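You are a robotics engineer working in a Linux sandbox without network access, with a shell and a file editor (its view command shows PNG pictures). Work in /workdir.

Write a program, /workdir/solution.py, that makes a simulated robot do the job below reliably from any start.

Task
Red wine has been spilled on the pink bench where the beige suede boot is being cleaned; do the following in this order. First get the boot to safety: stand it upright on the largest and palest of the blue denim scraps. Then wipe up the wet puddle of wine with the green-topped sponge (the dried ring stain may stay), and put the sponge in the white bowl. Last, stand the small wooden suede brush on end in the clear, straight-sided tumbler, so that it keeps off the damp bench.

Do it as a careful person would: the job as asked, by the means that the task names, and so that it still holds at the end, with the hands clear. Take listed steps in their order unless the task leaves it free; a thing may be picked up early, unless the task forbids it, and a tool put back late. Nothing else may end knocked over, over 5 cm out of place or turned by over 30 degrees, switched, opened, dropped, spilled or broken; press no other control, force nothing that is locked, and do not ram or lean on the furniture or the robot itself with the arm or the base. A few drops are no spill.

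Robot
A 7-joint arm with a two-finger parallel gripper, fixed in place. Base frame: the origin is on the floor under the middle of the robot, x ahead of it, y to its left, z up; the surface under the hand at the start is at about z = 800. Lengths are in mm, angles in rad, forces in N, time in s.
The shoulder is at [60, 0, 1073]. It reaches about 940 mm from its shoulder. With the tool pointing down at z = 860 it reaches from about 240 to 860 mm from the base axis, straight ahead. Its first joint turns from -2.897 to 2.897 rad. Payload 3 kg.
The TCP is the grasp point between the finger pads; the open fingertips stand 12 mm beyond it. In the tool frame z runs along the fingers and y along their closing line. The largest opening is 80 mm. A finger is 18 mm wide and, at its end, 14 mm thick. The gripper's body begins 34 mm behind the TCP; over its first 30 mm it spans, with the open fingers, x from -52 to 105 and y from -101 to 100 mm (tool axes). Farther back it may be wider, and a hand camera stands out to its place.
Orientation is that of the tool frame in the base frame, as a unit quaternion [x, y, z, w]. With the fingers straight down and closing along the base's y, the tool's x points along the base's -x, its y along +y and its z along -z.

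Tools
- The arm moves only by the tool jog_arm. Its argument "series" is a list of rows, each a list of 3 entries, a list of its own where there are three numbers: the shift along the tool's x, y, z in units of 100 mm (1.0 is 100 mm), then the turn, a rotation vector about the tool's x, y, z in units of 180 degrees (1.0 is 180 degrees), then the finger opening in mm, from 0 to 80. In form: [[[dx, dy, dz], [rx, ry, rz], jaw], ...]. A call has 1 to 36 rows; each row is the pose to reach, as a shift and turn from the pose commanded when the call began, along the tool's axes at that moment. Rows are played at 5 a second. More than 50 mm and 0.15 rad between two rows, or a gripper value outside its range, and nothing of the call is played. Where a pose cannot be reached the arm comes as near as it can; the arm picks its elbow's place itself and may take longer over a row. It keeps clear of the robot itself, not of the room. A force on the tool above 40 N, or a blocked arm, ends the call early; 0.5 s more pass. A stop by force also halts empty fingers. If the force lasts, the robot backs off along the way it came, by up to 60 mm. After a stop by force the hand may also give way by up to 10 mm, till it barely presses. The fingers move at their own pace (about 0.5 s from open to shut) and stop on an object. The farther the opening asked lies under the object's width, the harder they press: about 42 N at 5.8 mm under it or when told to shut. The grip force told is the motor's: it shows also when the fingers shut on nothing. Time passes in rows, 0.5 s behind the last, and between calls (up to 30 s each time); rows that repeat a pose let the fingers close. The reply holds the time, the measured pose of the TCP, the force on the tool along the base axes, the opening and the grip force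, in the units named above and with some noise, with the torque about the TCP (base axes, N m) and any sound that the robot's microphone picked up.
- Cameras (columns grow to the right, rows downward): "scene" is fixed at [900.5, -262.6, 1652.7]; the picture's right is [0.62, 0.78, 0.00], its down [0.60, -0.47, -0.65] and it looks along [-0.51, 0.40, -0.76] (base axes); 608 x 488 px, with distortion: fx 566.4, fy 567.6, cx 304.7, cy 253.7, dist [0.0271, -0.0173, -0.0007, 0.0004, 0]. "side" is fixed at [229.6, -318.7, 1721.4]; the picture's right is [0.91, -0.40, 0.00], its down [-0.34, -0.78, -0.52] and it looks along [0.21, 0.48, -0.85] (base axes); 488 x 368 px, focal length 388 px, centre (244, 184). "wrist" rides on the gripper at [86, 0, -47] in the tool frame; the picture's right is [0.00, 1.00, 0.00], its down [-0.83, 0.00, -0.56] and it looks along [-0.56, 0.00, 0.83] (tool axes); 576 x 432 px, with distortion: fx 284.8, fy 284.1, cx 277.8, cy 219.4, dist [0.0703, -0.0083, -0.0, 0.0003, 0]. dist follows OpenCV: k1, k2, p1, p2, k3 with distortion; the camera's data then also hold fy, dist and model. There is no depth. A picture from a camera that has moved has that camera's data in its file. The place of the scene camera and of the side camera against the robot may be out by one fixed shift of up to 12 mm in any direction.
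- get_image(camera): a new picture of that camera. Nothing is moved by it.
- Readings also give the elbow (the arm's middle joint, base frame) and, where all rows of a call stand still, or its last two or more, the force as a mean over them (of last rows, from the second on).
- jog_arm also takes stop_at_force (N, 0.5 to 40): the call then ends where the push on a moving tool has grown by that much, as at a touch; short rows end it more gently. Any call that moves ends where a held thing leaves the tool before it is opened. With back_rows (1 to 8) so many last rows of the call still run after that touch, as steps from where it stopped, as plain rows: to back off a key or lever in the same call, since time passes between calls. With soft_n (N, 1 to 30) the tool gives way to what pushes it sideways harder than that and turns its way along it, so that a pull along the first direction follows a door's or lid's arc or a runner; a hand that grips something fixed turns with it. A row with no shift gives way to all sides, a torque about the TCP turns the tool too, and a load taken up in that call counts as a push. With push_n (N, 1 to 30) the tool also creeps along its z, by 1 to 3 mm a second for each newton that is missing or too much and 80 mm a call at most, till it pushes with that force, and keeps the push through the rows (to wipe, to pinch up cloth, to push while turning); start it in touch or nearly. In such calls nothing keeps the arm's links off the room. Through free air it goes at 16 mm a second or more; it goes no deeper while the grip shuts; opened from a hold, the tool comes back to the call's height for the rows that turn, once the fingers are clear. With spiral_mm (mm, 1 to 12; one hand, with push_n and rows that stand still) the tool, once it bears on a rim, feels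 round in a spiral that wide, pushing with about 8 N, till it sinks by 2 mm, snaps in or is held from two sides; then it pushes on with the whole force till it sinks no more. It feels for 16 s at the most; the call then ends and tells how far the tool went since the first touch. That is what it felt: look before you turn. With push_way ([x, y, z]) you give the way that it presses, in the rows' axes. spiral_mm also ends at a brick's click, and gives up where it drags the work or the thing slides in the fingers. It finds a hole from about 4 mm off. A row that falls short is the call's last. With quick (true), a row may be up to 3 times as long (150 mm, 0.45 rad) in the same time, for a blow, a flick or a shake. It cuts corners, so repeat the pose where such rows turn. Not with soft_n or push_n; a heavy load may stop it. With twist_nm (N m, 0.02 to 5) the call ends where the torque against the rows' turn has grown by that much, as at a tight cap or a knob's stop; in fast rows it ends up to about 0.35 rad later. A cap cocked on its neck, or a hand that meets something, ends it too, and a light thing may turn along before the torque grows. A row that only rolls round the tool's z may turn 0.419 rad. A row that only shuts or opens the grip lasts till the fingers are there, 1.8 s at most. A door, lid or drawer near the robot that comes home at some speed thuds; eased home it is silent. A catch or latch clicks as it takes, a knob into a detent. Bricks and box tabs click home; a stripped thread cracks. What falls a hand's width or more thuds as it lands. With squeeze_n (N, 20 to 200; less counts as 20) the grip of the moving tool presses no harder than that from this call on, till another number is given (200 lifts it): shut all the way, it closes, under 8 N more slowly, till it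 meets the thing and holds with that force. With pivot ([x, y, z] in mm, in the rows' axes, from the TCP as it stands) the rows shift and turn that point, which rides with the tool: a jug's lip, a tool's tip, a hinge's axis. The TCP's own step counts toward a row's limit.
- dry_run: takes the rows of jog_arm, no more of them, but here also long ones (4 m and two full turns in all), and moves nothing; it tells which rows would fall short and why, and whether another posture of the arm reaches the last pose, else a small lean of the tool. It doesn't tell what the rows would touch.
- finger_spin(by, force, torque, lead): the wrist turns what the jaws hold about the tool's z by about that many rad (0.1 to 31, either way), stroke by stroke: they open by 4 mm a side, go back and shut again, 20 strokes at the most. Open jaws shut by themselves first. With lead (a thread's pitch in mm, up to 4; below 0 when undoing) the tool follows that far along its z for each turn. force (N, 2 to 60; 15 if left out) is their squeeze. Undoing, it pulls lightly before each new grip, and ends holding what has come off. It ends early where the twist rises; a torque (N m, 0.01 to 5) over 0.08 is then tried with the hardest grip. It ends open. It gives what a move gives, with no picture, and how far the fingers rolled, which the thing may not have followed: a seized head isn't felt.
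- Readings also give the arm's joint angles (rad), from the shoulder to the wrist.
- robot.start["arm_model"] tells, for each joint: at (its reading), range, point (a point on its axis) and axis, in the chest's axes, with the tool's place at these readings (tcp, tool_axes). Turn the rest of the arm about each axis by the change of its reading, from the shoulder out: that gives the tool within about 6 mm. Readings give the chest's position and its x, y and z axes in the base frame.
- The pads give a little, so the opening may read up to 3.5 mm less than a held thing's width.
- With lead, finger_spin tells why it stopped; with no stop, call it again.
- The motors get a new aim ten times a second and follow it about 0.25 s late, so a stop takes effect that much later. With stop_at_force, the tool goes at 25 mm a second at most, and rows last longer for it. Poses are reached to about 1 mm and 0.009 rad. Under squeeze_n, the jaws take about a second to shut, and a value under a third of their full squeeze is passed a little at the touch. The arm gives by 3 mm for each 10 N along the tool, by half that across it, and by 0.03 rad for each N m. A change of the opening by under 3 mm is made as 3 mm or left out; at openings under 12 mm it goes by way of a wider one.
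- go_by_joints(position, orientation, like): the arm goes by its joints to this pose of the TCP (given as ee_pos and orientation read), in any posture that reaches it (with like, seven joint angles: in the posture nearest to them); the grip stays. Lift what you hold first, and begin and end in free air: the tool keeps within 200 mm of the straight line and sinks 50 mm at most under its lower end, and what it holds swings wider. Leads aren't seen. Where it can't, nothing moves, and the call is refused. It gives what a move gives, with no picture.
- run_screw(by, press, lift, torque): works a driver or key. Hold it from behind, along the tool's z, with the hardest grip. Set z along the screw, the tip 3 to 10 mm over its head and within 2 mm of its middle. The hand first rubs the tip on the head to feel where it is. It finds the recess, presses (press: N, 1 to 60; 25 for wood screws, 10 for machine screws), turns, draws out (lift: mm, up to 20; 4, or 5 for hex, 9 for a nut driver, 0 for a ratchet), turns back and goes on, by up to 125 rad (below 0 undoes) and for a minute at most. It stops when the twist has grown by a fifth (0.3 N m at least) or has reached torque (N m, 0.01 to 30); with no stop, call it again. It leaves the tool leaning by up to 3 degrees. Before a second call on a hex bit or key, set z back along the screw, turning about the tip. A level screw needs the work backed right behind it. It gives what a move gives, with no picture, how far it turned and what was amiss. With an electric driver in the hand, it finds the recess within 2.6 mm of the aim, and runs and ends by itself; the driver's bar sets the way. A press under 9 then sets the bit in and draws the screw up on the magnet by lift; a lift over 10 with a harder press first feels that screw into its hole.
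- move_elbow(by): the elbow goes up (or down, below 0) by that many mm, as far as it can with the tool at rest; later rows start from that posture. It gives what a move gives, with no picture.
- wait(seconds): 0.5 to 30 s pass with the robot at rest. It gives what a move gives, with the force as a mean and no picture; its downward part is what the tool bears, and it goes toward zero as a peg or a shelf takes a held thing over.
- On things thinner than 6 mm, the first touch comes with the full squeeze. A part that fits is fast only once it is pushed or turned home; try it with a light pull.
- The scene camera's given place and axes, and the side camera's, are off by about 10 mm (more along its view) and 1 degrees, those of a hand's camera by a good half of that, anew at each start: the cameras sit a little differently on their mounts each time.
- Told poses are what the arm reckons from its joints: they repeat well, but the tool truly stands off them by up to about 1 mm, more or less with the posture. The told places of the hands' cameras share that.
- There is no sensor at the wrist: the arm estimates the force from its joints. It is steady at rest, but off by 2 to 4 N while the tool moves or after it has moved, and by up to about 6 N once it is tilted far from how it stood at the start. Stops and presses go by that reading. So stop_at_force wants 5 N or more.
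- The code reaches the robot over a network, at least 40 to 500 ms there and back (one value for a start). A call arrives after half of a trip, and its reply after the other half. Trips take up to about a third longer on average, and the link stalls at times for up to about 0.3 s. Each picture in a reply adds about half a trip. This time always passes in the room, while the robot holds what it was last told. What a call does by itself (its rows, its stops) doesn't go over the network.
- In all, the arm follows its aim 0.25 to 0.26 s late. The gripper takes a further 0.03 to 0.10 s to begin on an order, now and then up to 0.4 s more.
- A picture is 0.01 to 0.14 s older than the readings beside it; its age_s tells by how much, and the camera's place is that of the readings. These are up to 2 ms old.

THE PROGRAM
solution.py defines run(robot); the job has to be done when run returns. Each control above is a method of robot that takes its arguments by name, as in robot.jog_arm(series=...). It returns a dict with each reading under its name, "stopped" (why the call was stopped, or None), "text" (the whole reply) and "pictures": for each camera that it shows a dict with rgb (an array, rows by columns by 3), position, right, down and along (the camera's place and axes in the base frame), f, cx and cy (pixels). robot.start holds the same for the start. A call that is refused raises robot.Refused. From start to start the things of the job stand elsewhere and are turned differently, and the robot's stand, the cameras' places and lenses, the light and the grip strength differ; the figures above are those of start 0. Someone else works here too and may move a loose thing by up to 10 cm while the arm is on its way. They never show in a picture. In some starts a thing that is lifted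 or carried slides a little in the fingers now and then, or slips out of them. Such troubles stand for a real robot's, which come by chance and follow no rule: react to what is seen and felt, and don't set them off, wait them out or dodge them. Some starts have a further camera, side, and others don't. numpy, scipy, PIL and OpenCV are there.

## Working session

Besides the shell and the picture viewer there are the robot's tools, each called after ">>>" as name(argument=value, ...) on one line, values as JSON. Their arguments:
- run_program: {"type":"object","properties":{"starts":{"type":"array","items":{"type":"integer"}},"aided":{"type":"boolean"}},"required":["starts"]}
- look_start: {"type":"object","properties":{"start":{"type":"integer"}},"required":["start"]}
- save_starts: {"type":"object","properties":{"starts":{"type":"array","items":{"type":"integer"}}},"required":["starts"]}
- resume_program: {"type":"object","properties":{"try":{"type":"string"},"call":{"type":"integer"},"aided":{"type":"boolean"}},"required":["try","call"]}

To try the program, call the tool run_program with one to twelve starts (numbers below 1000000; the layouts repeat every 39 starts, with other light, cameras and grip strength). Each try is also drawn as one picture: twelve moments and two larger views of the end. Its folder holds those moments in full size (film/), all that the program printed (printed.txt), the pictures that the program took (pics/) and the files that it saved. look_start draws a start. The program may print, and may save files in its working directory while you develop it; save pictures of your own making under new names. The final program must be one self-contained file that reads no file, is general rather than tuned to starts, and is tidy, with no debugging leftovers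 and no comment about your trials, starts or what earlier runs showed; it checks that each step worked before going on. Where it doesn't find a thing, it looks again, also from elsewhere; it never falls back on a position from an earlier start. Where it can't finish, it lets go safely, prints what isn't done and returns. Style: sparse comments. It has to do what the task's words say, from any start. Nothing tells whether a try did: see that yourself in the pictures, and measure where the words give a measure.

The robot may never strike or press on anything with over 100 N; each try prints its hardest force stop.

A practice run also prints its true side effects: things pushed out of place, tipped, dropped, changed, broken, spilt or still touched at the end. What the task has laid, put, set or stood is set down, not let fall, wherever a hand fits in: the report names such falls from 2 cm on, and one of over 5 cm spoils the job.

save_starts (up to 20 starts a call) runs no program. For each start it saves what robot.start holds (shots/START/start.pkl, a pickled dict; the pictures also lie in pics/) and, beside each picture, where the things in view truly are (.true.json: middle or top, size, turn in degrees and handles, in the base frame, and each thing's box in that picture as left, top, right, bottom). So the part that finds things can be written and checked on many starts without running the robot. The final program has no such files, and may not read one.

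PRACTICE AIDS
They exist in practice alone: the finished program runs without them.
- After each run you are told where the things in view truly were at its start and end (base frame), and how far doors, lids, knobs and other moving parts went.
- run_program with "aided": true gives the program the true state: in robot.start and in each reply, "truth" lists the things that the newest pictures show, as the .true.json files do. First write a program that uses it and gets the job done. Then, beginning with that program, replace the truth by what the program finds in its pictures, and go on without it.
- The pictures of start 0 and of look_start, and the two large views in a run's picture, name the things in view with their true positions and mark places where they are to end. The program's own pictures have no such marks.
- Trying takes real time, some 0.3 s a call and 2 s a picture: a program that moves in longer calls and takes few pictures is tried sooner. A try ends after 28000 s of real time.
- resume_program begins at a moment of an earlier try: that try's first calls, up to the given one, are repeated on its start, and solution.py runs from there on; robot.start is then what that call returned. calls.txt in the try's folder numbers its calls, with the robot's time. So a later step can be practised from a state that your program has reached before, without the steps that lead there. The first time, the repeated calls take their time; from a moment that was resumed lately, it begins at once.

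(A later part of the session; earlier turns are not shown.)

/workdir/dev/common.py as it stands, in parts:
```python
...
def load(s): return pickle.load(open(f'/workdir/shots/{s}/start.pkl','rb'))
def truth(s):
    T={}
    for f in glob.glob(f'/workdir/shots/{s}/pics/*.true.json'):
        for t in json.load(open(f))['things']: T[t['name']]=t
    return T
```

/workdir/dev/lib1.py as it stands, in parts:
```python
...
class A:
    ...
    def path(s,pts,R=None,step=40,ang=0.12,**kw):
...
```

```bash
cd /workdir && cat src/b_vision.py
```

```text
# ---------------------------------------------------------------- pictures

def disc(size):
    return cv2.getStructuringElement(cv2.MORPH_ELLIPSE, (2 * size + 1, 2 * size + 1))


def grown(mask, size):
    return cv2.dilate(mask.astype(np.uint8), disc(size)) > 0


def shrunk(mask, size):
    return cv2.erode(mask.astype(np.uint8), disc(size)) > 0


def patched(mask):
    return ndimage.binary_fill_holes(shrunk(grown(mask, 2), 2))


def blobs(mask):
    labels, count = ndimage.label(mask)
    sizes = np.bincount(labels.ravel(), minlength=count + 1)[1:]
    return [labels == k + 1 for k in np.argsort(-sizes)[:8]]


class Grid:
    """A square map of the bench."""

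    def __init__(self, centre, half, step):
        self.step, self.size = step, int(2 * half / step) + 1
        self.corner = np.array(centre[:2], float) - half

    def places(self, mask):
        return np.argwhere(mask)[:, ::-1] * self.step + self.corner

    def within_reach(self):
        return radius(self.places(np.ones((self.size, self.size)))).reshape(self.size, self.size) < REACH


class View:
    """An undistorted picture with its colours taken relative to the bench's pink."""

    def __init__(self, picture, tool=None, jaw=0.0, pink=(0.39, 0.15, 4.95)):
        self.K = np.array([[picture["f"], 0, picture["cx"]],
                           [0, picture.get("fy", picture["f"]), picture["cy"]], [0, 0, 1]], float)
        u, _, vt = np.linalg.svd(np.array([picture[axis] for axis in ("right", "down", "along")], float).T)
        self.told = frame(picture["position"])
        self.told[:3, :3] = u @ vt
        self.pose, self.tool, self.jaw = self.told, tool, jaw
        lens = np.array(picture.get("dist", np.zeros(5)), float)
        rgb = cv2.undistort(np.ascontiguousarray(picture["rgb"]), self.K, lens)
        self.grey = cv2.cvtColor(rgb, cv2.COLOR_RGB2GRAY)
        self.framed = cv2.undistort(np.full_like(self.grey, 255), self.K, lens) == 255
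        self.framed = shrunk(np.pad(self.framed[1:-1, 1:-1], 1), 2)
        self.open = self.seen = self.framed

        logs = np.log(cv2.GaussianBlur(rgb.astype(np.float32), (0, 0), 0.9) + 4)
        tones = np.stack([logs[..., 0] - logs[..., 1], logs[..., 1] - logs[..., 2], logs.mean(-1)], -1)
        red, yellow, light = np.moveaxis(tones, -1, 0)
        pinkish = (np.abs(red - 0.42) < 0.2) & (np.abs(yellow - 0.13) < 0.21) & (red > yellow + 0.1) & (light > 4.2)
        self.pink = np.median(tones[pinkish], 0) if pinkish.mean() > 0.04 else np.array(pink)
        self.tones = (tones - self.pink).astype(np.float32)
        red, yellow, light = np.moveaxis(self.tones, -1, 0)
        bench = (np.abs(red - 0.02) < 0.14) & (np.abs(yellow) < 0.14) & (light > -1.0)
        tan = (yellow > 0.16) & (red > -0.42) & (red < 0.35)
        lining = (red < -0.18) & (red > -0.45) & (yellow > 0.04) & (light < 0.1)
        wine = (red > 0.2) & (red < 0.62) & (np.abs(yellow + 0.03) < 0.13) & (light < -0.25)
        powder = (red < 0) & (yellow > 0.35 * red - 0.03) & (yellow < 0.1) & (light > -0.7)
        cloth = (red < -0.3) & (yellow < -0.05) & (light > -1.5)
        self.colours = {
            "bench": bench, "wine": wine, "wood": patched(tan), "suede": patched(tan | lining),
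            "blue": patched((red + yellow < -0.62) & (yellow < -0.15)),
            "green": patched((red < -0.5) & (yellow > -0.03)),
            "white": patched((np.abs(red + 0.36) < 0.12) & (np.abs(yellow + 0.09) < 0.11) & (light > -0.75)),
            "level": bench | wine | powder | cloth, "black": light < -1.3}
        self.lines = np.minimum(cv2.morphologyEx(np.ascontiguousarray(light), cv2.MORPH_BLACKHAT, disc(6)), 0.45)

    def settle(self, mount, outline, slack):
        """Correct the camera's place; leave out the fingers and all that lies beyond the bench."""
        self.pose = self.told @ mount
        fingers = corners(hand_boxes(self.jaw)[:4] + np.array([[-slack], [slack]]))
        self.open = self.seen = self.framed & ~self.shadow(fingers, self.tool)
        if outline is not None:
            v, u = np.indices(self.grey.shape)
            rays = np.stack([u, v, np.ones_like(u)], -1) @ (self.pose[:3, :3] @ inv(self.K)).T
            eye = self.pose[:3, 3]
            for a, b in zip(outline, np.roll(outline, -1, 0)):
                self.seen = self.seen & (rays @ np.cross(np.r_[a, BENCH] - eye, np.r_[b, BENCH] - eye) < 0)

    def project(self, points):
        p = apply(inv(self.pose), points)
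        return np.clip((p @ self.K.T)[..., :2] / np.maximum(p[..., 2:], 5), -4000, 4000)

    def rays(self, pixels):
        rays = np.c_[pixels, np.ones(len(pixels))] @ (self.pose[:3, :3] @ inv(self.K)).T
        return rays / norm(rays, axis=1, keepdims=True)

    def shadow(self, pieces, T):
        """The pixels covered by convex pieces at pose T."""
        mask = np.zeros_like(self.grey)
        for piece in pieces:
            points = apply(T, piece)
            points = points[apply(inv(self.pose), points)[:, 2] > 10]
            if len(points) > 2:
                hull = cv2.convexHull(np.round(self.project(points) * 8).astype(np.int32))
                cv2.fillConvexPoly(mask, hull, 1, cv2.LINE_8, 3)
        return mask > 0

    def pixels_per_mm(self, point):
        return self.K[0, 0] / max(apply(inv(self.pose), point)[2], 30)

    def from_above(self, image, grid, height=0.0):
        plane = np.array([[grid.step, 0, grid.corner[0]], [0, grid.step, grid.corner[1]],
                          [0, 0, BENCH + height], [0, 0, 1]])
        H = self.K @ inv(self.pose)[:3] @ plane
        warped = cv2.warpPerspective(image.astype(np.float32), H, (grid.size, grid.size),
                                     flags=cv2.INTER_LINEAR | cv2.WARP_INVERSE_MAP)
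        index = np.arange(grid.size)
        return warped * (H[2, 0] * index[None] + H[2, 1] * index[:, None] + H[2, 2] > 20)


def tally(sights, colour, grid, height=0.0):
    """For each cell, in how many pictures it shows the colour and in how many it shows at all."""
    hits = sum(view.from_above(view.colours[colour] & seen, grid, height) for view, seen in sights)
    return hits, sum(view.from_above(seen, grid, height) for view, seen in sights)


def bench_outline(views):
    grid = Grid((300, 0), 1300, 6.0)
    hits, looks = tally([(view, view.open) for view in views], "bench", grid)
    found = blobs(shrunk((hits > 0.5) & (hits > 0.5 * looks), 2))
    if not found:
        return None
    hull = cv2.convexHull(grid.places(grown(found[0], 2)).astype(np.float32))
    return cv2.approxPolyDP(hull, 6.0, True)[:, 0].astype(float)


def calibrate(views):
    """The hand camera's error on its mount, from marks on the bench seen in several pictures."""
    sift, marks = cv2.SIFT_create(contrastThreshold=0.012), []
    for view in views:
        eye, along = view.pose[:3, 3], view.pose[:3, 2]
        grid = Grid(eye + along * min((BENCH - eye[2]) / along[2], 600), 480, 1.5)
        level = shrunk(shrunk(grown(view.colours["level"], 2), 2) & view.seen, 5)
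        image = view.from_above(view.grey, grid).astype(np.uint8)
        keys = sift.detect(image, (view.from_above(level, grid) > 0.9).astype(np.uint8))
        keys = list({key.pt: key for key in keys}.values())
        for key in keys:
            key.angle = 0
        keys, looks = sift.compute(image, keys)
        if len(keys) > 5:
            places = np.c_[cv2.KeyPoint_convert(keys) * grid.step + grid.corner, np.full(len(keys), BENCH)]
            marks.append((view.told, places, apply(inv(view.pose), places), looks))
    pairs = []
    for (A, p, a, d), (B, q, b, e) in itertools.combinations(marks, 2):
        near = (norm(p[:, None] - q[None], axis=2) < 50).astype(np.uint8)
        pairs += [(A, B, a[m[0].queryIdx], b[m[0].trainIdx]) for m in cv2.BFMatcher().knnMatch(d, e, 2, near)
                  if len(m) == 2 and m[0].distance < min(0.75 * m[1].distance, 280)]
    if len(pairs) < 40:
        return np.eye(4), 0
    A, B, a, b = map(np.array, zip(*pairs))
    pixel = np.hypot(a[:, 2], b[:, 2])[:, None] / views[0].K[0, 0]

    def gaps(x):
        ends = []
        for told, ray in ((A, a), (B, b)):
            T = told @ frame(x[:3], x[3:6])
            ray = np.einsum("nij,nj->ni", T[:, :3, :3], ray)
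            ends.append(T[:, :2, 3] + ray[:, :2] * ((BENCH + 1 + x[6] - T[:, 2, 3]) / ray[:, 2])[:, None])
        return (ends[0] - ends[1]) / pixel

    sigma, x = np.array([5, 5, 5, 0.01, 0.01, 0.01, 0.4]), np.zeros(7)
    for scale in np.geomspace(10, 0.8, 20):
        r = gaps(x)
        J = np.stack([(gaps(x + 0.01 * e) - r) / 0.01 for e in np.diag(sigma)], -1).reshape(-1, 7)
        w = np.repeat(0.5 / (1 + (norm(r, axis=1) / scale) ** 2) ** 2, 2)
        x = x - sigma * np.linalg.solve(J.T * w @ J + np.eye(7), J.T * w @ r.ravel() + x / sigma)
    return frame(x[:3], x[3:6]), int((norm(gaps(x), axis=1) < 1.2).sum())


# ---------------------------------------------------------------- things

class Thing:
    """A loose thing: its whole body, and the part of it that shows in one colour."""

    def __init__(self, name, colour, body, face=None, yaws=12, sweep=np.pi):
        self.name, self.colour, self.body, self.face = name, colour, body, face or body
        self.yaws = np.arange(yaws) * sweep / yaws
        self.pose = None
        self.missed = False

    @property
    def place(self):
        return apply(self.pose, self.body.centre)

    def fit(self, sights, T, pivot=None, sigma=(40, 40, 0, 0, 0, 0.5)):
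        """Shift and turn the pose, about the pivot, till the face's outline meets the colour's edge."""
        origins, rays, weights, inset = [], [], [], []
        for view, seen in sights:
            mask, zoom = view.colours[self.colour], view.pixels_per_mm(apply(T, self.face.centre))
            near = ndimage.maximum_filter(view.shadow(self.face.pieces, T), int(40 * zoom) + 5)
            pixels = np.argwhere(mask & ~shrunk(mask, 1) & shrunk(seen, 2) & near)[:, ::-1]
            pixels = pixels[np.random.default_rng(0).permutation(len(pixels))[:300 // min(len(sights), 4)]]
            rays.append(view.rays(pixels))
            origins += [view.pose[:3, 3]] * len(pixels)
            weights += [0.2 / (0.5 + zoom ** -2)] * len(pixels)
            inset += [0.5 / zoom] * len(pixels)
        if len(origins) < 15:
            return T
        origins, rays, sigma = np.array(origins), np.vstack(rays), np.array(sigma, float)
        pivot = frame(apply(T, self.face.centre)) if pivot is None else pivot
        x, pose = np.zeros(6), T
        for scale in np.geomspace(16, 2, 12):
            points = self.face.graze(apply(inv(pose), origins), rays @ pose[:3, :3])
            r = self.face.distance(points) + inset
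            local = inv(pivot) @ pose
            normals = gradient(self.face.distance, points) @ local[:3, :3].T
            J = -np.c_[normals, np.cross(apply(local, points), normals)] * sigma
            w = np.array(weights) / (1 + (r / scale) ** 2) ** 2
            x -= np.linalg.solve(J.T * w @ J + np.eye(6), J.T * w @ r + x)
            pose = pivot @ frame((x * sigma)[:3], (x * sigma)[3:]) @ inv(pivot) @ T
        return pose

    def shown(self, view, seen, T):
        """The share of the thing that a picture would show at this pose."""
        u, v = np.round(view.project(apply(T, self.face.points * 0.9 + self.face.centre * 0.1))).astype(int).T
        return seen[np.clip(v, 0, seen.shape[0] - 1), np.clip(u, 0, seen.shape[1] - 1)].mean()

    def match(self, sights, T):
        """Near 1 where the colour fills the outline and ends there."""
        filled = area = spilt = band = 0
        for view, seen in sights:
            mask, shadow = view.colours[self.colour], view.shadow(self.face.pieces, T)
            size = int(np.clip(3 * view.pixels_per_mm(apply(T, self.face.centre)), 1, 8))
            inner = shrunk(shadow, size) & seen
            outer = grown(shadow, 3 * size) & ~grown(shadow, size) & seen
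            filled, area = filled + (mask & inner).sum(), area + inner.sum()
            spilt, band = spilt + (mask & outer).sum(), band + outer.sum()
        return filled / max(area, 150) - spilt / max(band, 1)

    def search(self, sights, grid, rest=np.eye(4)):
        """The pose on the bench, and its match, that best explains the pictures."""
        heights = apply(rest, self.face.points)[:, 2]
        levels = heights[:1] if self.face.flat else np.linspace(heights.min(), heights.max(), 9)[1::2]
        planes = []
        for level in levels:
            hits, looks = tally(sights, self.colour, grid, level)
            planes.append(cv2.GaussianBlur((2 * hits - looks) / np.maximum(looks, 1), (0, 0), 1))
        count = int((self.face.span + 12) / grid.step)
        axis = np.arange(-count, count + 1) * grid.step
        scores = []
        for yaw in self.yaws:
            score = area = 0
            for level, plane in zip(levels, planes):
                cells = lattice(axis, axis, [level])[:, :, 0].swapaxes(0, 1)
                d = self.face.distance(apply(inv(frame(turn=(0, 0, yaw)) @ rest), cells))
                kernel = (d < 0) - 1.0 * self.face.flat * ((d > 2) & (d < 10))
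                score = score + cv2.filter2D(plane, -1, kernel.astype(np.float32), borderType=cv2.BORDER_CONSTANT)
                area += np.abs(kernel).sum()
            scores.append(score / area)
        scores, best = np.array(scores) * grid.within_reach(), (None, 0.0)
        for _ in range(4):
            k, row, column = np.unravel_index(scores.argmax(), scores.shape)
            if scores[k, row, column] < 0.25 or best[1] > 0.9:
                break
            T = self.fit(sights, on_bench(grid.corner + grid.step * np.array([column, row]), self.yaws[k]) @ rest)
            best = max(best, (T, self.match(sights, T)), key=lambda found: found[1])
            alike = np.abs(wrap(self.yaws - self.yaws[k])) < 0.8
            scores[alike, max(row - 8, 0):row + 9, max(column - 8, 0):column + 9] = 0
        return best


class Tumbler(Thing):
    """Clear glass shows only by the dark line of its rim."""
    RIM, HEIGHT = 34.5, 109.0

    def __init__(self):
        super().__init__("tumbler", None, turned(36, 36, 110), Flat((self.RIM + 4,) * 2, self.RIM + 4, self.HEIGHT))

    def rings(self, sights, grid):
        count = int((self.RIM + 10) / grid.step)
        r = norm(lattice(*[np.arange(-count, count + 1) * grid.step] * 2), axis=-1)
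        inner, ring, outer = (np.exp(-0.5 * ((r - self.RIM - d) / 1.3) ** 2).astype(np.float32) for d in (-6, 0, 6))
        kernel = ring / ring.sum() - 0.5 * inner / inner.sum() - 0.5 * outer / outer.sum()
        dark = sum(view.from_above(view.lines * seen, grid, self.HEIGHT) for view, seen in sights)
        looks = sum(view.from_above(seen, grid, self.HEIGHT) for view, seen in sights)
        dark = cv2.filter2D(np.sqrt(dark / np.maximum(looks, 1)), -1, kernel, borderType=cv2.BORDER_CONSTANT)
        share = cv2.filter2D(np.minimum(looks, 1), -1, ring / ring.sum(), borderType=cv2.BORDER_CONSTANT)
        return 4 * dark / np.maximum(share, 0.7)

    def fit(self, sights, T):
        grid = Grid(T[:2, 3], 56, 0.5)
        score = self.rings(sights, grid)[92:-92, 92:-92]
        return on_bench(grid.places(np.pad(score == score.max(), 92))[0])

    def match(self, sights, T):
        score = self.rings(sights, Grid(T[:2, 3], 50, 1.0))
        return float(score[50, 50])

    def search(self, sights, grid, rest=None):
        grid = Grid(grid.corner + grid.step * (grid.size - 1) / 2, grid.step * (grid.size - 1) / 2, 1.5)
        score = self.rings(sights, grid) * grid.within_reach()
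        T = self.fit(sights, on_bench(grid.places(score == score.max())[0]))
        return T, self.match(sights, T)


def find_scrap(sights):
    """The largest and palest piece of denim."""
    grid = Grid(SHOULDER, REACH + 200, 3.0)
    hits, looks = tally(sights, "blue", grid, 2)
    light = sum(view.from_above(view.tones[..., 2] * (view.colours["blue"] & seen), grid, 2) for view, seen in sights)
    pieces = [piece for piece in blobs(shrunk((hits > 0.5) & (hits > 0.4 * looks), 2)) if piece.sum() > 600]
    if not pieces:
        return None
    piece = max(pieces, key=lambda piece: np.log(piece.sum()) + light[piece].sum() / hits[piece].sum())
    centre, size, angle = cv2.minAreaRect(grid.places(grown(piece, 2)).astype(np.float32))
    half = np.sort(size)[::-1] / 2
    scrap = Thing("pale denim scrap", "blue", Flat(half, 6, 2))
    scrap.pose = scrap.fit(sights, on_bench(centre, np.radians(angle + 90 * (size[0] < size[1]))))
    return scrap if radius(centre) < REACH else None


def find_puddle(sights):
    """The places of the largest solid patch of wine; a dried ring is too thin to count."""
    grid = Grid(SHOULDER, REACH, 2.0)
    hits, looks = tally(sights, "wine", grid)
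    wet = shrunk(grown((hits > 0.5) & (hits > 0.3 * looks), 1), 1)
    cores = blobs(shrunk(wet, 7) & grid.within_reach())
    if not cores:
        return None
    return grid.places(ndimage.binary_fill_holes(ndimage.binary_propagation(cores[0], mask=wet)))


def find_clutter(sights):
    """Points in whatever else stands on the bench: no picture shows the bench through them."""
    grid = Grid(SHOULDER, REACH + 150, 8.0)
    standing, points = True, [np.zeros((0, 3))]
    for height in range(10, 260, 15):
        hits, looks = tally(sights, "level", grid, height)
        standing = standing & (hits < 0.25 * looks) & (looks > 0.9)
        if height == 10:
            standing = grown(shrunk(standing, 2), 2)
        places = grid.places(standing)
        points.append(np.c_[places, np.full(len(places), BENCH + height)])
    return np.vstack(points)
```

```bash
cd /workdir && cat dev/kin.py dev/lib1.py dev/common.py dev/off1.py dev/mpics.py; cat solution.py
```

```text
import numpy as np, cv2, time, pickle
from scipy.spatial.transform import Rotation as Rot

def rotvec(v): return cv2.Rodrigues(np.asarray(v,float))[0]
def logrot(R): return Rot.from_matrix(R).as_rotvec()
def hand(yaw, tilt=0.0):
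    return rotvec([0,0,yaw]) @ rotvec([0,-tilt,0]) @ np.diag([-1.,1,-1])
def wrap(a): return (a+np.pi)%(2*np.pi)-np.pi

class Kin:
    def __init__(s, start):
        m=start['arm_model']; c=np.array(start['chest position'],float)
        s.at=np.array(m['at']); s.lim=np.array(m['range']); s.pt=np.array(m['point'])+c
        s.ax=np.array(m['axis']); s.ax/=np.linalg.norm(s.ax,axis=1)[:,None]
        s.tcp=np.array(m['tcp'])+c; s.R0=np.array(m['tool_axes']).T
    def fk(s,q):
        R=np.eye(3); t=np.zeros(3); P=np.zeros((7,3)); A=np.zeros((7,3))
        for i in range(7):
            P[i]=R@s.pt[i]+t; A[i]=R@s.ax[i]
            Ri=rotvec(s.ax[i]*(q[i]-s.at[i]))
            t=t+R@(s.pt[i]-Ri@s.pt[i]); R=R@Ri
        return R@s.tcp+t, R@s.R0, P, A
    def ik(s,p,R,q,iters=40,rest=None):
        q=np.array(q,float)
        for k in range(iters):
            pc,Rc,P,A=s.fk(q)
            e=np.r_[(p-pc)/300,cv2.Rodrigues(R@Rc.T)[0].ravel()]
            n=np.linalg.norm(e)
            if n<1e-3 and (rest is None or k>12): return q,True
            J=np.vstack([np.cross(A,pc-P).T/300,A.T])
            Ji=J.T@np.linalg.inv(J@J.T+1e-3*np.eye(6))
            dq=Ji@(e*min(1,0.4/max(n,1e-9)))
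            if rest is not None and k<=12: dq+=(np.eye(7)-Ji@J)@rest(q)
            q=np.clip(q+dq,s.lim[:,0],s.lim[:,1])
        return q,False
import numpy as np, cv2, time, pickle
from scipy.spatial.transform import Rotation as Rot

def rotvec(v): return cv2.Rodrigues(np.asarray(v,float))[0]
def logrot(R): return Rot.from_matrix(R).as_rotvec()
def hand(yaw, tilt=0.0):
    return rotvec([0,0,yaw]) @ rotvec([0,-tilt,0]) @ np.diag([-1.,1,-1])
def wrap(a): return (a+np.pi)%(2*np.pi)-np.pi

class Kin:
    def __init__(s, start):
        m=start['arm_model']; c=np.array(start['chest position'],float)
        s.at=np.array(m['at']); s.lim=np.array(m['range']); s.pt=np.array(m['point'])+c
        s.ax=np.array(m['axis']); s.ax/=np.linalg.norm(s.ax,axis=1)[:,None]
        s.tcp=np.array(m['tcp'])+c; s.R0=np.array(m['tool_axes']).T
    def fk(s,q):
        R=np.eye(3); t=np.zeros(3); P=np.zeros((7,3)); A=np.zeros((7,3))
        for i in range(7):
            P[i]=R@s.pt[i]+t; A[i]=R@s.ax[i]
            Ri=rotvec(s.ax[i]*(q[i]-s.at[i]))
            t=t+R@(s.pt[i]-Ri@s.pt[i]); R=R@Ri
        return R@s.tcp+t, R@s.R0, P, A
    def ik(s,p,R,q,iters=40,rest=None):
        q=np.array(q,float)
        for k in range(iters):
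            pc,Rc,P,A=s.fk(q)
            e=np.r_[(p-pc)/300,cv2.Rodrigues(R@Rc.T)[0].ravel()]
            n=np.linalg.norm(e)
            if n<1e-3 and (rest is None or k>12): return q,True
            J=np.vstack([np.cross(A,pc-P).T/300,A.T])
            Ji=J.T@np.linalg.inv(J@J.T+1e-3*np.eye(6))
            dq=Ji@(e*min(1,0.4/max(n,1e-9)))
            if rest is not None and k<=12: dq+=(np.eye(7)-Ji@J)@rest(q)
            q=np.clip(q+dq,s.lim[:,0],s.lim[:,1])
        return q,False
class A:
    def __init__(s, robot):
        s.r=robot; s.jaw=80.; s.take(robot.start); s.log=[]; s.K=Kin(robot.start); s.f=open('trace.txt','w'); s.T={}
        s.upd(robot.start)
    def upd(s,o):
        for t in o.get('truth') or []: s.T[t['name']]=t
    def say(s,*a): print(*a,file=s.f,flush=True)
    def take(s,o):
        s.o=o; s.p=np.array(o['ee_pos'],float); s.R=Rot.from_quat(o['orientation']).as_matrix(); s.q=np.array(o['joint angles']); return o
    def rep(s,tag,p=None):
        o=s.o; s.say('%5.1f'%o['time_s'],tag,'' if p is None else np.round(p).astype(int),o['ee_pos'],'F',o['force'],'T',o['wrist_torque'],'w',o['grip_width'],o['grasp_force'],o['stopped'] or '',*[f'{k}={v}' for k,v in o.items() if k not in ('stopped','text','time_s','ee_pos','orientation','force','wrist_torque','grip_width','grasp_force','joint angles','elbow','chest position','chest axes','truth','pictures') and not k.startswith('joints allow')])
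    def path(s,pts,R=None,step=40,ang=0.12,**kw):
        if R is None: R=s.R
        pts=[s.p]+[np.array(p,float) for p in pts]; P=[]
        w=logrot(s.R.T@R)
        for a,b in zip(pts,pts[1:]):
            n=int(max(1,np.ceil(np.linalg.norm(b-a)/step),np.ceil(np.linalg.norm(w)/ang/(len(pts)-1))))
            P+=[a+(b-a)*k/n for k in range(1,n+1)]
        rows=[[list(s.R.T@(p-s.p)/100),list(w*(k+1)/len(P)/np.pi),s.jaw] for k,p in enumerate(P)]
        s.take(s.r.jog_arm(series=rows,**kw)); s.rep('go',pts[-1]); return s.o
    def go(s,p,R=None,**kw): return s.path([p],R,**kw)
    def gj(s,p,R):
        p=np.array(p,float); az=np.arctan2(p[1],p[0]-60); yaw=np.arctan2(-R[0,1],R[1,1])
        q,ok=s.K.ik(p,R,[az,-0.2,0,2.0,0,1.4,np.clip(wrap(az-yaw+0.785)-0.785,-3.5,2.0)],rest=lambda q:-0.5*q*np.array([0,0,1,0,0,0,0]))
        s.take(s.r.go_by_joints(position=list(p),orientation=list(Rot.from_matrix(R).as_quat()),like=list(q))); s.rep('gj',p); s.say('     q',s.q,ok)
    def grip(s,jaw,**kw):
        s.jaw=jaw; s.take(s.r.jog_arm(series=[[[0,0,0],[0,0,0],jaw]]*3,**kw)); s.rep('grip %g'%jaw)
    def wait(s,t=0.5): s.take(s.r.wait(seconds=t)); s.rep('wait')
    def pic(s,cam='wrist',tag='',show=None):
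        o=s.r.get_image(camera=cam); p=dict(o['pictures'][cam]); p.update(ee=(s.p.copy(),s.R.copy()),truth=o.get('truth'),tag=tag,cam=cam,w=s.o['grip_width'])
        s.log.append(p); s.upd(o)
        if show: s.say('      truth',s.T.get(show))
    def save(s): pickle.dump(s.log,open('log.pkl','wb'))
import json,pickle,glob,numpy as np
def load(s): return pickle.load(open(f'/workdir/shots/{s}/start.pkl','rb'))
def truth(s):
    T={}
    for f in glob.glob(f'/workdir/shots/{s}/pics/*.true.json'):
        for t in json.load(open(f))['things']: T[t['name']]=t
    return T
import sys,pickle,time,glob
sys.path.insert(0,'/workdir/dev')
exec(open('/workdir/src/a_geometry.py').read()+open('/workdir/src/b_vision.py').read())
from montage import montage
from common import truth
np.set_printoptions(precision=1,suppress=True,linewidth=200)
def tool(p):
    T=frame(p['ee'][0]); T[:3,:3]=p['ee'][1]; return T
t=time.time()
boot=Thing('suede boot','suede',boot_shape(),yaws=24,sweep=2*np.pi)
sponge=Thing('sponge','green',block((-44,-31,0),(44,31,32),4),Flat((44,30.5),8,29.5))
bowl=Thing('white bowl','white',turned(35,75,61),Flat((74,74),74,60),yaws=1)
brush=Thing('suede brush','wood',block((-60,-20,0),(60,20,33),3),block((-60,-20,15),(60,20,33),4))
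tumbler=Tumbler(); tumbler.name='tumbler'
things=[boot,sponge,bowl,brush,tumbler]
def sights(V,skip):
    out=[]
    for v in V:
        s=v.seen
        for o in things[:4]:
            if o is not skip and o.pose is not None and skip is not tumbler: s=s&~grown(v.shadow(o.body.pieces,o.pose),3)
        out.append((v,s))
    return out
if __name__=='__main__':
  print('init',time.time()-t); ims=[]
  for d in sys.argv[1:]:
    L=[p for p in pickle.load(open(d+'/log.pkl','rb')) if p['cam']=='wrist']; T=truth(int(d.split('start')[1])%39)
    t=time.time(); V=[View(p,tool(p),p['w']) for p in L]
    for v in V: v.settle(np.eye(4),None,12)
    o=bench_outline(V)
    for v in V: v.settle(np.eye(4),o,12)
    M,n=calibrate(V); print(d,n,M[:3,3],np.degrees(Rotation.from_matrix(M[:3,:3]).as_rotvec())*10,'%.1fs'%(time.time()-t))
    for v in V: v.settle(M,None,3)
    o=bench_outline(V)
    for v in V: v.settle(M,o,3)
    for th in things: th.pose=None
    for th in things:
        t=time.time(); th.pose,m=th.search(sights(V,th),Grid(SHOULDER,REACH,5.0)); tr=T[th.name]
        print('  ',th.name,'%.2f'%m,None if th.pose is None else (th.pose[:2,3]-tr['centre'][:2],round(np.degrees(wrap(heading_of(th.pose)-np.radians(tr.get('yaw',0)))),1)),'%.1fs'%(time.time()-t))
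    t=time.time(); S=sights(V,None); sc=find_scrap(S); print('   scrap',sc.pose[:2,3]-T['pale denim scrap']['centre'][:2],sc.face.half*2,sc.match(S,sc.pose)); P=find_puddle(S); C=find_clutter(S); print('   puddle',P.mean(0),len(P)*4,'clutter',len(C),'%.1fs'%(time.time()-t))
    g=Grid((450,200),800,3.0); im=np.stack([sum(v.from_above(v.grey*v.open,g) for v in V)/np.maximum(sum(v.from_above(v.open,g) for v in V),1e-3)]*3,-1).astype(np.uint8)
    px=lambda p:np.round((p[...,:2]-g.corner)/g.step).astype(np.int32)
    for c in C: cv2.circle(im,tuple(px(c)),1,tuple(int(x) for x in cv2.applyColorMap(np.uint8([[min(255,(c[2]-800)*1.5)]]),cv2.COLORMAP_JET)[0,0]),-1)
    cv2.polylines(im,[px(o)],True,(0,255,255))
    for th in things+[sc]: cv2.polylines(im,[cv2.convexHull(px(apply(th.pose,th.body.points)))],True,(0,255,0))
    im[px(P)[:,1],px(P)[:,0]]=(255,0,255); ims.append(im)
  cv2.imwrite('/workdir/view/m.png',montage(ims,4,scale=0.85))
import sys,glob,cv2
sys.path.insert(0,'/workdir/dev')
from montage import montage
d=sys.argv[1]; pat=sys.argv[2]; cols=int(sys.argv[3]); sc=float(sys.argv[4])
fs=sorted(glob.glob(f'{d}/pics/*{pat}*.png'))
if len(sys.argv)>5:
    idx=eval(sys.argv[5]); fs=[fs[i] for i in idx if i<len(fs)]
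cv2.imwrite('/workdir/view/m.png',montage([cv2.imread(f) for f in fs],cols,[f.split('/')[-1][:-4] for f in fs],sc))
import numpy as np, cv2, time, pickle
from scipy.spatial.transform import Rotation as Rot

def rotvec(v): return cv2.Rodrigues(np.asarray(v,float))[0]
def logrot(R): return Rot.from_matrix(R).as_rotvec()
def hand(yaw, tilt=0.0):
    return rotvec([0,0,yaw]) @ rotvec([0,-tilt,0]) @ np.diag([-1.,1,-1])
def wrap(a): return (a+np.pi)%(2*np.pi)-np.pi

class Kin:
    def __init__(s, start):
        m=start['arm_model']; c=np.array(start['chest position'],float)
        s.at=np.array(m['at']); s.lim=np.array(m['range']); s.pt=np.array(m['point'])+c
        s.ax=np.array(m['axis']); s.ax/=np.linalg.norm(s.ax,axis=1)[:,None]
        s.tcp=np.array(m['tcp'])+c; s.R0=np.array(m['tool_axes']).T
    def fk(s,q):
        R=np.eye(3); t=np.zeros(3); P=np.zeros((7,3)); A=np.zeros((7,3))
        for i in range(7):
            P[i]=R@s.pt[i]+t; A[i]=R@s.ax[i]
            Ri=rotvec(s.ax[i]*(q[i]-s.at[i]))
            t=t+R@(s.pt[i]-Ri@s.pt[i]); R=R@Ri
        return R@s.tcp+t, R@s.R0, P, A
    def ik(s,p,R,q,iters=40,rest=None):
        q=np.array(q,float)
        for k in range(iters):
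            pc,Rc,P,A=s.fk(q)
            e=np.r_[(p-pc)/300,cv2.Rodrigues(R@Rc.T)[0].ravel()]
            n=np.linalg.norm(e)
            if n<1e-3 and (rest is None or k>12): return q,True
            J=np.vstack([np.cross(A,pc-P).T/300,A.T])
            Ji=J.T@np.linalg.inv(J@J.T+1e-3*np.eye(6))
            dq=Ji@(e*min(1,0.4/max(n,1e-9)))
            if rest is not None and k<=12: dq+=(np.eye(7)-Ji@J)@rest(q)
            q=np.clip(q+dq,s.lim[:,0],s.lim[:,1])
        return q,False
class A:
    def __init__(s, robot):
        s.r=robot; s.jaw=80.; s.take(robot.start); s.log=[]; s.K=Kin(robot.start); s.f=open('trace.txt','w'); s.T={}
        s.upd(robot.start)
    def upd(s,o):
        for t in o.get('truth') or []: s.T[t['name']]=t
    def say(s,*a): print(*a,file=s.f,flush=True)
    def take(s,o):
        s.o=o; s.p=np.array(o['ee_pos'],float); s.R=Rot.from_quat(o['orientation']).as_matrix(); s.q=np.array(o['joint angles']); return o
    def rep(s,tag,p=None):
        o=s.o; s.say('%5.1f'%o['time_s'],tag,'' if p is None else np.round(p).astype(int),o['ee_pos'],'F',o['force'],'T',o['wrist_torque'],'w',o['grip_width'],o['grasp_force'],o['stopped'] or '',*[f'{k}={v}' for k,v in o.items() if k not in ('stopped','text','time_s','ee_pos','orientation','force','wrist_torque','grip_width','grasp_force','joint angles','elbow','chest position','chest axes','truth','pictures') and not k.startswith('joints allow')])
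    def path(s,pts,R=None,step=40,ang=0.12,**kw):
        if R is None: R=s.R
        pts=[s.p]+[np.array(p,float) for p in pts]; P=[]
        w=logrot(s.R.T@R)
        for a,b in zip(pts,pts[1:]):
            n=int(max(1,np.ceil(np.linalg.norm(b-a)/step),np.ceil(np.linalg.norm(w)/ang/(len(pts)-1))))
            P+=[a+(b-a)*k/n for k in range(1,n+1)]
        rows=[[list(s.R.T@(p-s.p)/100),list(w*(k+1)/len(P)/np.pi),s.jaw] for k,p in enumerate(P)]
        s.take(s.r.jog_arm(series=rows,**kw)); s.rep('go',pts[-1]); return s.o
    def go(s,p,R=None,**kw): return s.path([p],R,**kw)
    def gj(s,p,R):
        p=np.array(p,float); az=np.arctan2(p[1],p[0]-60); yaw=np.arctan2(-R[0,1],R[1,1])
        q,ok=s.K.ik(p,R,[az,-0.2,0,2.0,0,1.4,np.clip(wrap(az-yaw+0.785)-0.785,-3.5,2.0)],rest=lambda q:-0.5*q*np.array([0,0,1,0,0,0,0]))
        s.take(s.r.go_by_joints(position=list(p),orientation=list(Rot.from_matrix(R).as_quat()),like=list(q))); s.rep('gj',p); s.say('     q',s.q,ok)
    def grip(s,jaw,**kw):
        s.jaw=jaw; s.take(s.r.jog_arm(series=[[[0,0,0],[0,0,0],jaw]]*3,**kw)); s.rep('grip %g'%jaw)
    def wait(s,t=0.5): s.take(s.r.wait(seconds=t)); s.rep('wait')
    def pic(s,cam='wrist',tag='',show=None):
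        o=s.r.get_image(camera=cam); p=dict(o['pictures'][cam]); p.update(ee=(s.p.copy(),s.R.copy()),truth=o.get('truth'),tag=tag,cam=cam,w=s.o['grip_width'])
        s.log.append(p); s.upd(o)
        if show: s.say('      truth',s.T.get(show))
    def save(s): pickle.dump(s.log,open('log.pkl','wb'))
def run(robot):
    a=A(robot); T=a.T; U=np.array([0,0,1.]); a.jaw=0; a.pic('scene')
    yaw=np.radians(126); ex=np.array([np.cos(yaw),np.sin(yaw),0]); th=np.radians(40)
    g=np.array([382,-128,825.])-51*ex; R=hand(yaw+np.pi,-th)
    R2=hand(np.radians(-100),np.pi/2-th); t=np.array([349,-5,0.])
    B=R.T@(np.array([382,-128,816.5])-g)
    c=lambda z: t+z*U-R2@B
    a.go(c(1020),R2); a.say(a.q); a.pic(show='suede brush'); a.pic('scene')
    a.go(c(985)); a.pic(show='suede brush'); a.go(c(950),step=10); a.pic()
    a.go(c(890),step=10); a.wait(); a.pic(show='suede brush'); a.go(c(860),step=2,stop_at_force=6); a.wait(); a.pic(show='suede brush'); a.pic('scene')
    a.go(a.p+2*U); a.grip(56); a.pic(show='suede brush'); a.go(a.p+40*U-20*R2[:,2],step=10); a.go(a.p+100*U); a.pic(show='suede brush'); a.pic('scene')
    a.grip(80)
    s=T['sponge']; c=np.array(s['corners'])[:,:2]; e=c[2]-c[1]; yaw=np.arctan2(e[1],e[0])
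    g=np.array([*s['centre'][:2],822.]); R=hand(yaw)
    a.go(g+250*U,R); a.go(g+40*U); a.go(g,step=10); a.wait()
    for w in (40,40,32,32,24,24): a.grip(w)
    a.pic(show='sponge')
    a.go(g+60*U); a.wait(); a.pic(show='sponge')
    a.go([460,240,840],hand(0))
    for z in (824,822,820,818,816,814):
        a.go([460,240,z]); a.wait()
    a.pic(show='sponge'); a.go([460,240,817]); a.go([460,110,817],step=10); a.pic(show='sponge'); a.go([460,200,817],step=10); a.go([460,130,930]);  a.pic(show='sponge'); a.go([540,130,930],hand(0,-0.4)); a.pic()
    a.save()
```

```bash
cd /workdir && cat runs/005_start0/trace.txt | cut -c1-220 | head -70; cat runs/005_start0/printed.txt | head -20; python3 -c "
import sys; sys.path.insert(0,'dev')
from common import *
s=load(0); print(s['arm_model']); print(s.keys()); print(s['text'][:1500])
for k,v in truth(0).items(): print(k,v)
"
```

```text
  3.7 gj [ 683  -34 1088] [682.8, -33.9, 1087.3] F [-1.1, 0.0, 3.1] T [-0.02, -0.02, 0.06] w 80.1 0.1 
     q [-0.061  0.22   0.007  1.74   0.002  1.185 -1.696] True
  5.4 grip 44  [682.7, -33.7, 1087.5] F [-1.1, -0.1, 3.2] T [-0.01, -0.02, 0.06] w 43.9 0.0  mean force=[-1.04, -0.07, 3.17]
  7.0 go [ 683  -34 1008] [683.3, -33.7, 1008.9] F [-0.8, 0.8, 4.3] T [-0.09, -0.1, -0.03] w 43.9 0.0 
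  9.4 go [683 -34 968] [683.0, -33.7, 967.7] F [-1.7, -0.5, 2.1] T [0.08, -0.06, 0.11] w 43.9 0.1 
 10.6 wait  [683.0, -33.6, 967.9] F [-1.8, -0.5, 2.1] T [0.1, -0.07, 0.12] w 43.9 0.1  mean force=[-1.76, -0.49, 1.97]
 12.7 grip 0  [683.2, -33.6, 969.7] F [-1.8, -0.5, 7.1] T [-0.1, 0.41, 0.06] w 16.6 42.2  mean force=[-2.27, -0.51, 5.36]
      truth {'name': 'suede boot', 'centre': [678.0, -34.0, 896.0], 'size': [240.0, 89.0, 189.0], 'yaw': -175.0, 'tilt': 1, 'foot_top_z': [799.0, 993.0]}
 14.5 go [683 -34 998] [681.8, -33.5, 995.4] F [0.0, -1.4, -1.0] T [0.19, 0.04, 0.08] w 15.9 41.9 
 15.8 wait  [682.0, -33.5, 995.5] F [-0.1, -1.4, -0.7] T [0.18, 0.03, 0.08] w 15.9 41.9  mean force=[-0.02, -1.44, -0.65]
      truth {'name': 'suede boot', 'centre': [681.0, -34.0, 921.0], 'size': [240.0, 89.0, 189.0], 'yaw': -175.0, 'tilt': 4, 'foot_top_z': [819.0, 1024.0]}
 18.0 go [ 683  -34 1098] [682.5, -33.6, 1098.3] F [-0.8, 0.1, -0.8] T [-0.02, 0.04, 0.13] w 15.9 41.9 
 19.2 wait  [682.7, -33.5, 1098.2] F [-0.9, 0.1, -0.6] T [-0.02, 0.03, 0.13] w 15.9 41.7  mean force=[-0.97, 0.13, -0.57]
      truth {'name': 'suede boot', 'centre': [681.0, -34.0, 1024.0], 'size': [240.0, 89.0, 189.0], 'yaw': -175.0, 'tilt': 4, 'foot_top_z': [921.0, 1127.0]}
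 23.6 go [ 692  303 1101] [692.9, 302.8, 1099.8] F [-0.9, -1.2, -0.3] T [0.02, 0.04, 0.13] w 15.9 42.5 
 24.9 wait  [692.4, 303.2, 1100.0] F [-0.9, -0.9, 0.0] T [-0.01, 0.05, -0.02] w 15.9 41.9  mean force=[-0.9, -0.88, 0.02]
      truth {'name': 'suede boot', 'centre': [692.0, 303.0, 1025.0], 'size': [240.0, 89.0, 189.0], 'yaw': -172.0, 'tilt': 5, 'foot_top_z': [921.0, 1130.0]}
 27.1 go [692 303 986] [691.6, 302.9, 986.7] F [-1.3, -1.8, 0.7] T [0.29, 0.06, 0.07] w 15.9 42.0 
 28.3 wait  [691.5, 302.6, 986.0] F [-0.5, -1.7, 0.6] T [0.22, 0.06, 0.04] w 15.9 41.8  mean force=[-0.5, -1.74, 0.54]
 30.4 go [692 303 963] [692.0, 303.0, 975.0] F [0.8, -1.7, 2.6] T [0.03, 0.34, 0.12] w 15.9 41.7 stopped in row 7: the force on the tool changed by as much as was asked; the commanded pose now lies on the row's line, as 
 31.7 wait  [692.1, 303.0, 975.2] F [0.7, -1.2, 1.2] T [0.07, 0.26, 0.1] w 15.9 42.2  mean force=[0.73, -1.24, 1.3]
      truth {'name': 'suede boot', 'centre': [691.0, 302.0, 901.0], 'size': [240.0, 89.0, 189.0], 'yaw': -172.0, 'tilt': 5, 'foot_top_z': [797.0, 1005.0]}
 33.7 grip 44  [691.2, 303.3, 975.1] F [0.5, -1.2, 3.6] T [0.12, 0.19, 0.1] w 43.7 0.1  mean force=[0.58, -1.17, 3.19]
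 35.1 go [ 691  303 1075] [691.0, 303.6, 1074.2] F [0.3, -0.1, 0.2] T [0.11, 0.16, 0.04] w 43.7 0.2 
      truth {'name': 'suede boot', 'centre': [694.0, 303.0, 895.0], 'size': [240.0, 89.0, 189.0], 'yaw': -172.0, 'tilt': 0, 'foot_top_z': [800.0, 990.0]}
 37.1 grip 80  [691.3, 303.9, 1074.9] F [-0.2, -0.7, 1.2] T [0.11, 0.16, -0.04] w 79.8 0.0  mean force=[-0.19, -0.73, 1.22]
 41.2 gj [456 326 972] [456.2, 326.2, 971.8] F [0.6, -0.6, 3.8] T [-0.04, 0.14, 0.04] w 79.8 0.0 
     q [ 0.572  0.03   0.119  2.311 -0.005  0.799  1.154] True
 43.0 go [456 326 862] [456.2, 326.0, 861.8] F [-0.2, -1.5, 3.8] T [0.07, -0.01, 0.05] w 79.8 0.1 
 44.6 go [456 326 822] [455.5, 325.7, 821.9] F [-0.9, -0.1, 4.0] T [-0.09, 0.09, 0.16] w 79.8 0.0 
 45.9 wait  [455.4, 325.6, 822.1] F [-0.9, -0.2, 4.2] T [-0.09, 0.09, 0.16] w 79.8 0.1  mean force=[-0.96, -0.29, 4.14]
 47.5 grip 56  [455.4, 325.6, 822.2] F [-1.0, -0.8, 4.1] T [-0.02, 0.05, 0.15] w 56.7 3.5  mean force=[-0.99, -0.7, 4.18]
 48.5 grip 52  [455.4, 325.6, 822.3] F [-1.1, -0.7, 4.3] T [-0.02, 0.04, 0.16] w 49.9 5.3 stopped in row 2: the held thing left the tool; the commanded pose is now the measured one mean force=[-1.02, -0.81, 4.32] stopped
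 49.3 grip 48  [455.4, 325.7, 822.6] F [-1.0, -0.7, 4.1] T [-0.03, 0.05, 0.16] w 49.4 4.4 stopped in row 2: the held thing left the tool; the commanded pose is now the measured one mean force=[-1.02, -0.76, 4.18] stopped
      truth {'name': 'sponge', 'centre': [456.0, 326.0, 816.0], 'corners': [[430.0, 373.0, 803.0], [403.0, 318.0, 803.0], [481.0, 279.0, 803.0], [509.0, 333.0, 803.0]], 'top_z': 833.0}
 51.1 go [456 326 942] [456.0, 326.5, 942.7] F [-1.5, -1.2, 2.7] T [0.13, -0.09, 0.03] w 47.8 5.3 
 52.4 wait  [456.0, 326.7, 942.2] F [-1.6, -1.2, 2.9] T [0.14, -0.08, 0.02] w 47.8 5.0  mean force=[-1.58, -1.25, 2.88]
      truth {'name': 'sponge', 'centre': [456.0, 326.0, 936.0], 'corners': [[431.0, 373.0, 922.0], [403.0, 319.0, 922.0], [482.0, 279.0, 923.0], [509.0, 334.0, 923.0]], 'top_z': 952.0}
 54.6 go [400 140 972] [399.9, 139.7, 971.8] F [0.3, -1.5, 1.7] T [0.19, 0.14, 0.05] w 47.8 5.8 
 56.9 go [460 210 837] [460.2, 208.5, 836.3] F [-0.8, -0.5, 3.1] T [0.04, -0.05, -0.05] w 47.8 5.5 
 58.2 wait  [460.2, 208.4, 836.3] F [-0.8, 0.4, 3.8] T [-0.07, 0.05, 0.04] w 47.8 5.0  mean force=[-0.81, 0.38, 3.76]
 60.5 go [460 210 810] [460.3, 209.1, 820.3] F [-3.1, -1.3, 3.0] T [0.11, -0.26, -0.03] w 47.8 5.6 stopped in row 8: the force on the tool changed by as much as was asked; the commanded pose now lies on the row's line, a
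 61.8 wait  [460.3, 209.1, 820.2] F [-3.0, -1.2, 3.4] T [0.13, -0.25, 0.01] w 47.8 5.5  mean force=[-3.01, -1.24, 3.44]
      truth {'name': 'sponge', 'centre': [461.0, 209.0, 816.0], 'corners': [[505.0, 240.0, 829.0], [417.0, 240.0, 829.0], [417.0, 179.0, 803.0], [505.0, 179.0, 803.0]], 'top_z': 832.0}
 64.8 go [460 120 820] [459.6, 120.3, 819.9] F [-2.0, 1.9, 4.8] T [0.07, -0.12, -0.02] w 47.8 5.6 
 66.1 wait  [459.6, 120.4, 819.8] F [-2.1, 2.2, 4.9] T [0.05, -0.13, -0.02] w 47.8 6.3  mean force=[-2.05, 2.17, 5.0]
      truth {'name': 'sponge', 'centre': [460.0, 121.0, 816.0], 'corners': [[504.0, 151.0, 803.0], [416.0, 151.0, 804.0], [417.0, 90.0, 829.0], [504.0, 90.0, 829.0]], 'top_z': 832.0}
 68.2 go [400 120 970] [399.2, 119.9, 968.8] F [0.2, -1.2, -0.1] T [0.09, 0.13, -0.04] w 47.8 5.5 
      truth {'name': 'sponge', 'centre': [400.0, 120.0, 962.0], 'corners': [[444.0, 150.0, 975.0], [356.0, 150.0, 975.0], [356.0, 89.0, 949.0], [444.0, 89.0, 949.0]], 'top_z': 979.0}
{'at': [0.37088, -0.53826, 0.06283, 2.22407, 0.03211, 1.45508, 0.42115], 'range': [[-2.86234, 2.86234], [-1.72788, 1.72788], [-2.86234, 2.86234], [0.10472, 3.03687], [-2.86234, 2.86234], [-0.57596, 3.12414], [-3.64774, 2.07694]], 'point': [[60.0, 0.0, 0.0], [60.0, 0.0, 0.0], [-91.0, -58.7, 271.3], [-27.0, -28.3, 313.5], [328.8, 134.0, 351.1], [328.8, 134.0, 351.1], [409.1, 169.9, 244.0]], 'axis': [[0.0, 0.0, 1.0], [-0.3624, 0.932, 0.0], [-0.4778, -0.1858, 0.8586], [-0.4119, 0.9107, -0.0322], [0.9066, 0.406, -0.1156], [-0.4087, 0.9127, -0.0004], [0.0, -0.0004, -1.0]], 'slides': [False, False, False, False, False, False, False], 'tcp': [409.1, 169.9, 144.0], 'tool_axes': [[-1.0, 0.0002, 0.0], [0.0002, 1.0, -0.0004], [0.0, -0.0004, -1.0]]}
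dict_keys(['stopped', 'text', 'time_s', 'ee_pos', 'orientation', 'force', 'wrist_torque', 'grip_width', 'grasp_force', 'joint angles', 'elbow', 'chest position', 'chest axes', 'pictures', 'arm_model'])
time_s: 0.0
ee_pos: [408.9, 169.9, 1217.0]
orientation: [0.0, 1.0, 0.0, 0.0]
force: [0.0, 0.0, 0.0]
wrist_torque: [0.0, 0.0, 0.0]
grip_width: 80.1
grasp_force: 0.0
joint angles: [0.37, -0.538, 0.063, 2.224, 0.031, 1.456, 0.421]
elbow: [-27.0, -28.1, 1386.9]
chest position: [-0.1, -0.1, 1072.9]
chest axes: [[1.0, 0.0, 0.0], [0.0, 1.0, 0.0], [0.0, 0.0, 1.0]]
suede boot {'name': 'suede boot', 'centre': [676.0, -34.0, 894.0], 'size': [240.0, 89.0, 189.0], 'yaw': -176.0, 'tilt': 0, 'foot_top_z': [799.0, 989.0], 'box': [281, 391, 425, 509]}
pale denim scrap {'name': 'pale denim scrap', 'centre': [692.0, 303.0, 801.0], 'corners': [[778.0, 384.0, 801.0], [592.0, 364.0, 801.0], [605.0, 216.0, 801.0], [791.0, 236.0, 802.0]], 'top_z': 803.0, 'own_corners': [[605.0, 216.0, 801.0], [791.0, 236.0, 802.0], [778.0, 384.0, 801.0], [592.0, 364.0, 801.0]], 'lies_open': 1.0, 'box': [426, 287, 569, 407]}
sponge {'name': 'sponge', 'centre': [456.0, 326.0, 816.0], 'corners': [[429.0, 373.0, 817.0], [403.0, 319.0, 803.0], [483.0, 279.0, 803.0], [509.0, 333.0, 803.0]], 'top_z': 832.0, 'box': [386, 222, 434, 273]}
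white bowl {'name': 'white bowl', 'centre': [381.0, 511.0, 831.0], 'size': [150.0, 146.0, 61.0], 'yaw': 94.0, 'tilt': 0, 'foot_top_z': [800.0, 861.0], 'box': [413, 145, 489, 203]}
suede brush {'name': 'suede brush', 'centre': [382.0, -128.0, 816.0], 'size': [120.0, 40.0, 33.0], 'yaw': 126.0, 'tilt': 0, 'foot_top_z': [800.0, 833.0], 'box': [155, 314, 207, 386]}
tumbler {'name': 'tumbler', 'centre': [349.0, -5.0, 855.0], 'size': [72.0, 70.0, 110.0], 'yaw': 108.0, 'tilt': 0, 'foot_top_z': [800.0, 910.0], 'box': [205, 249, 251, 318]}
```

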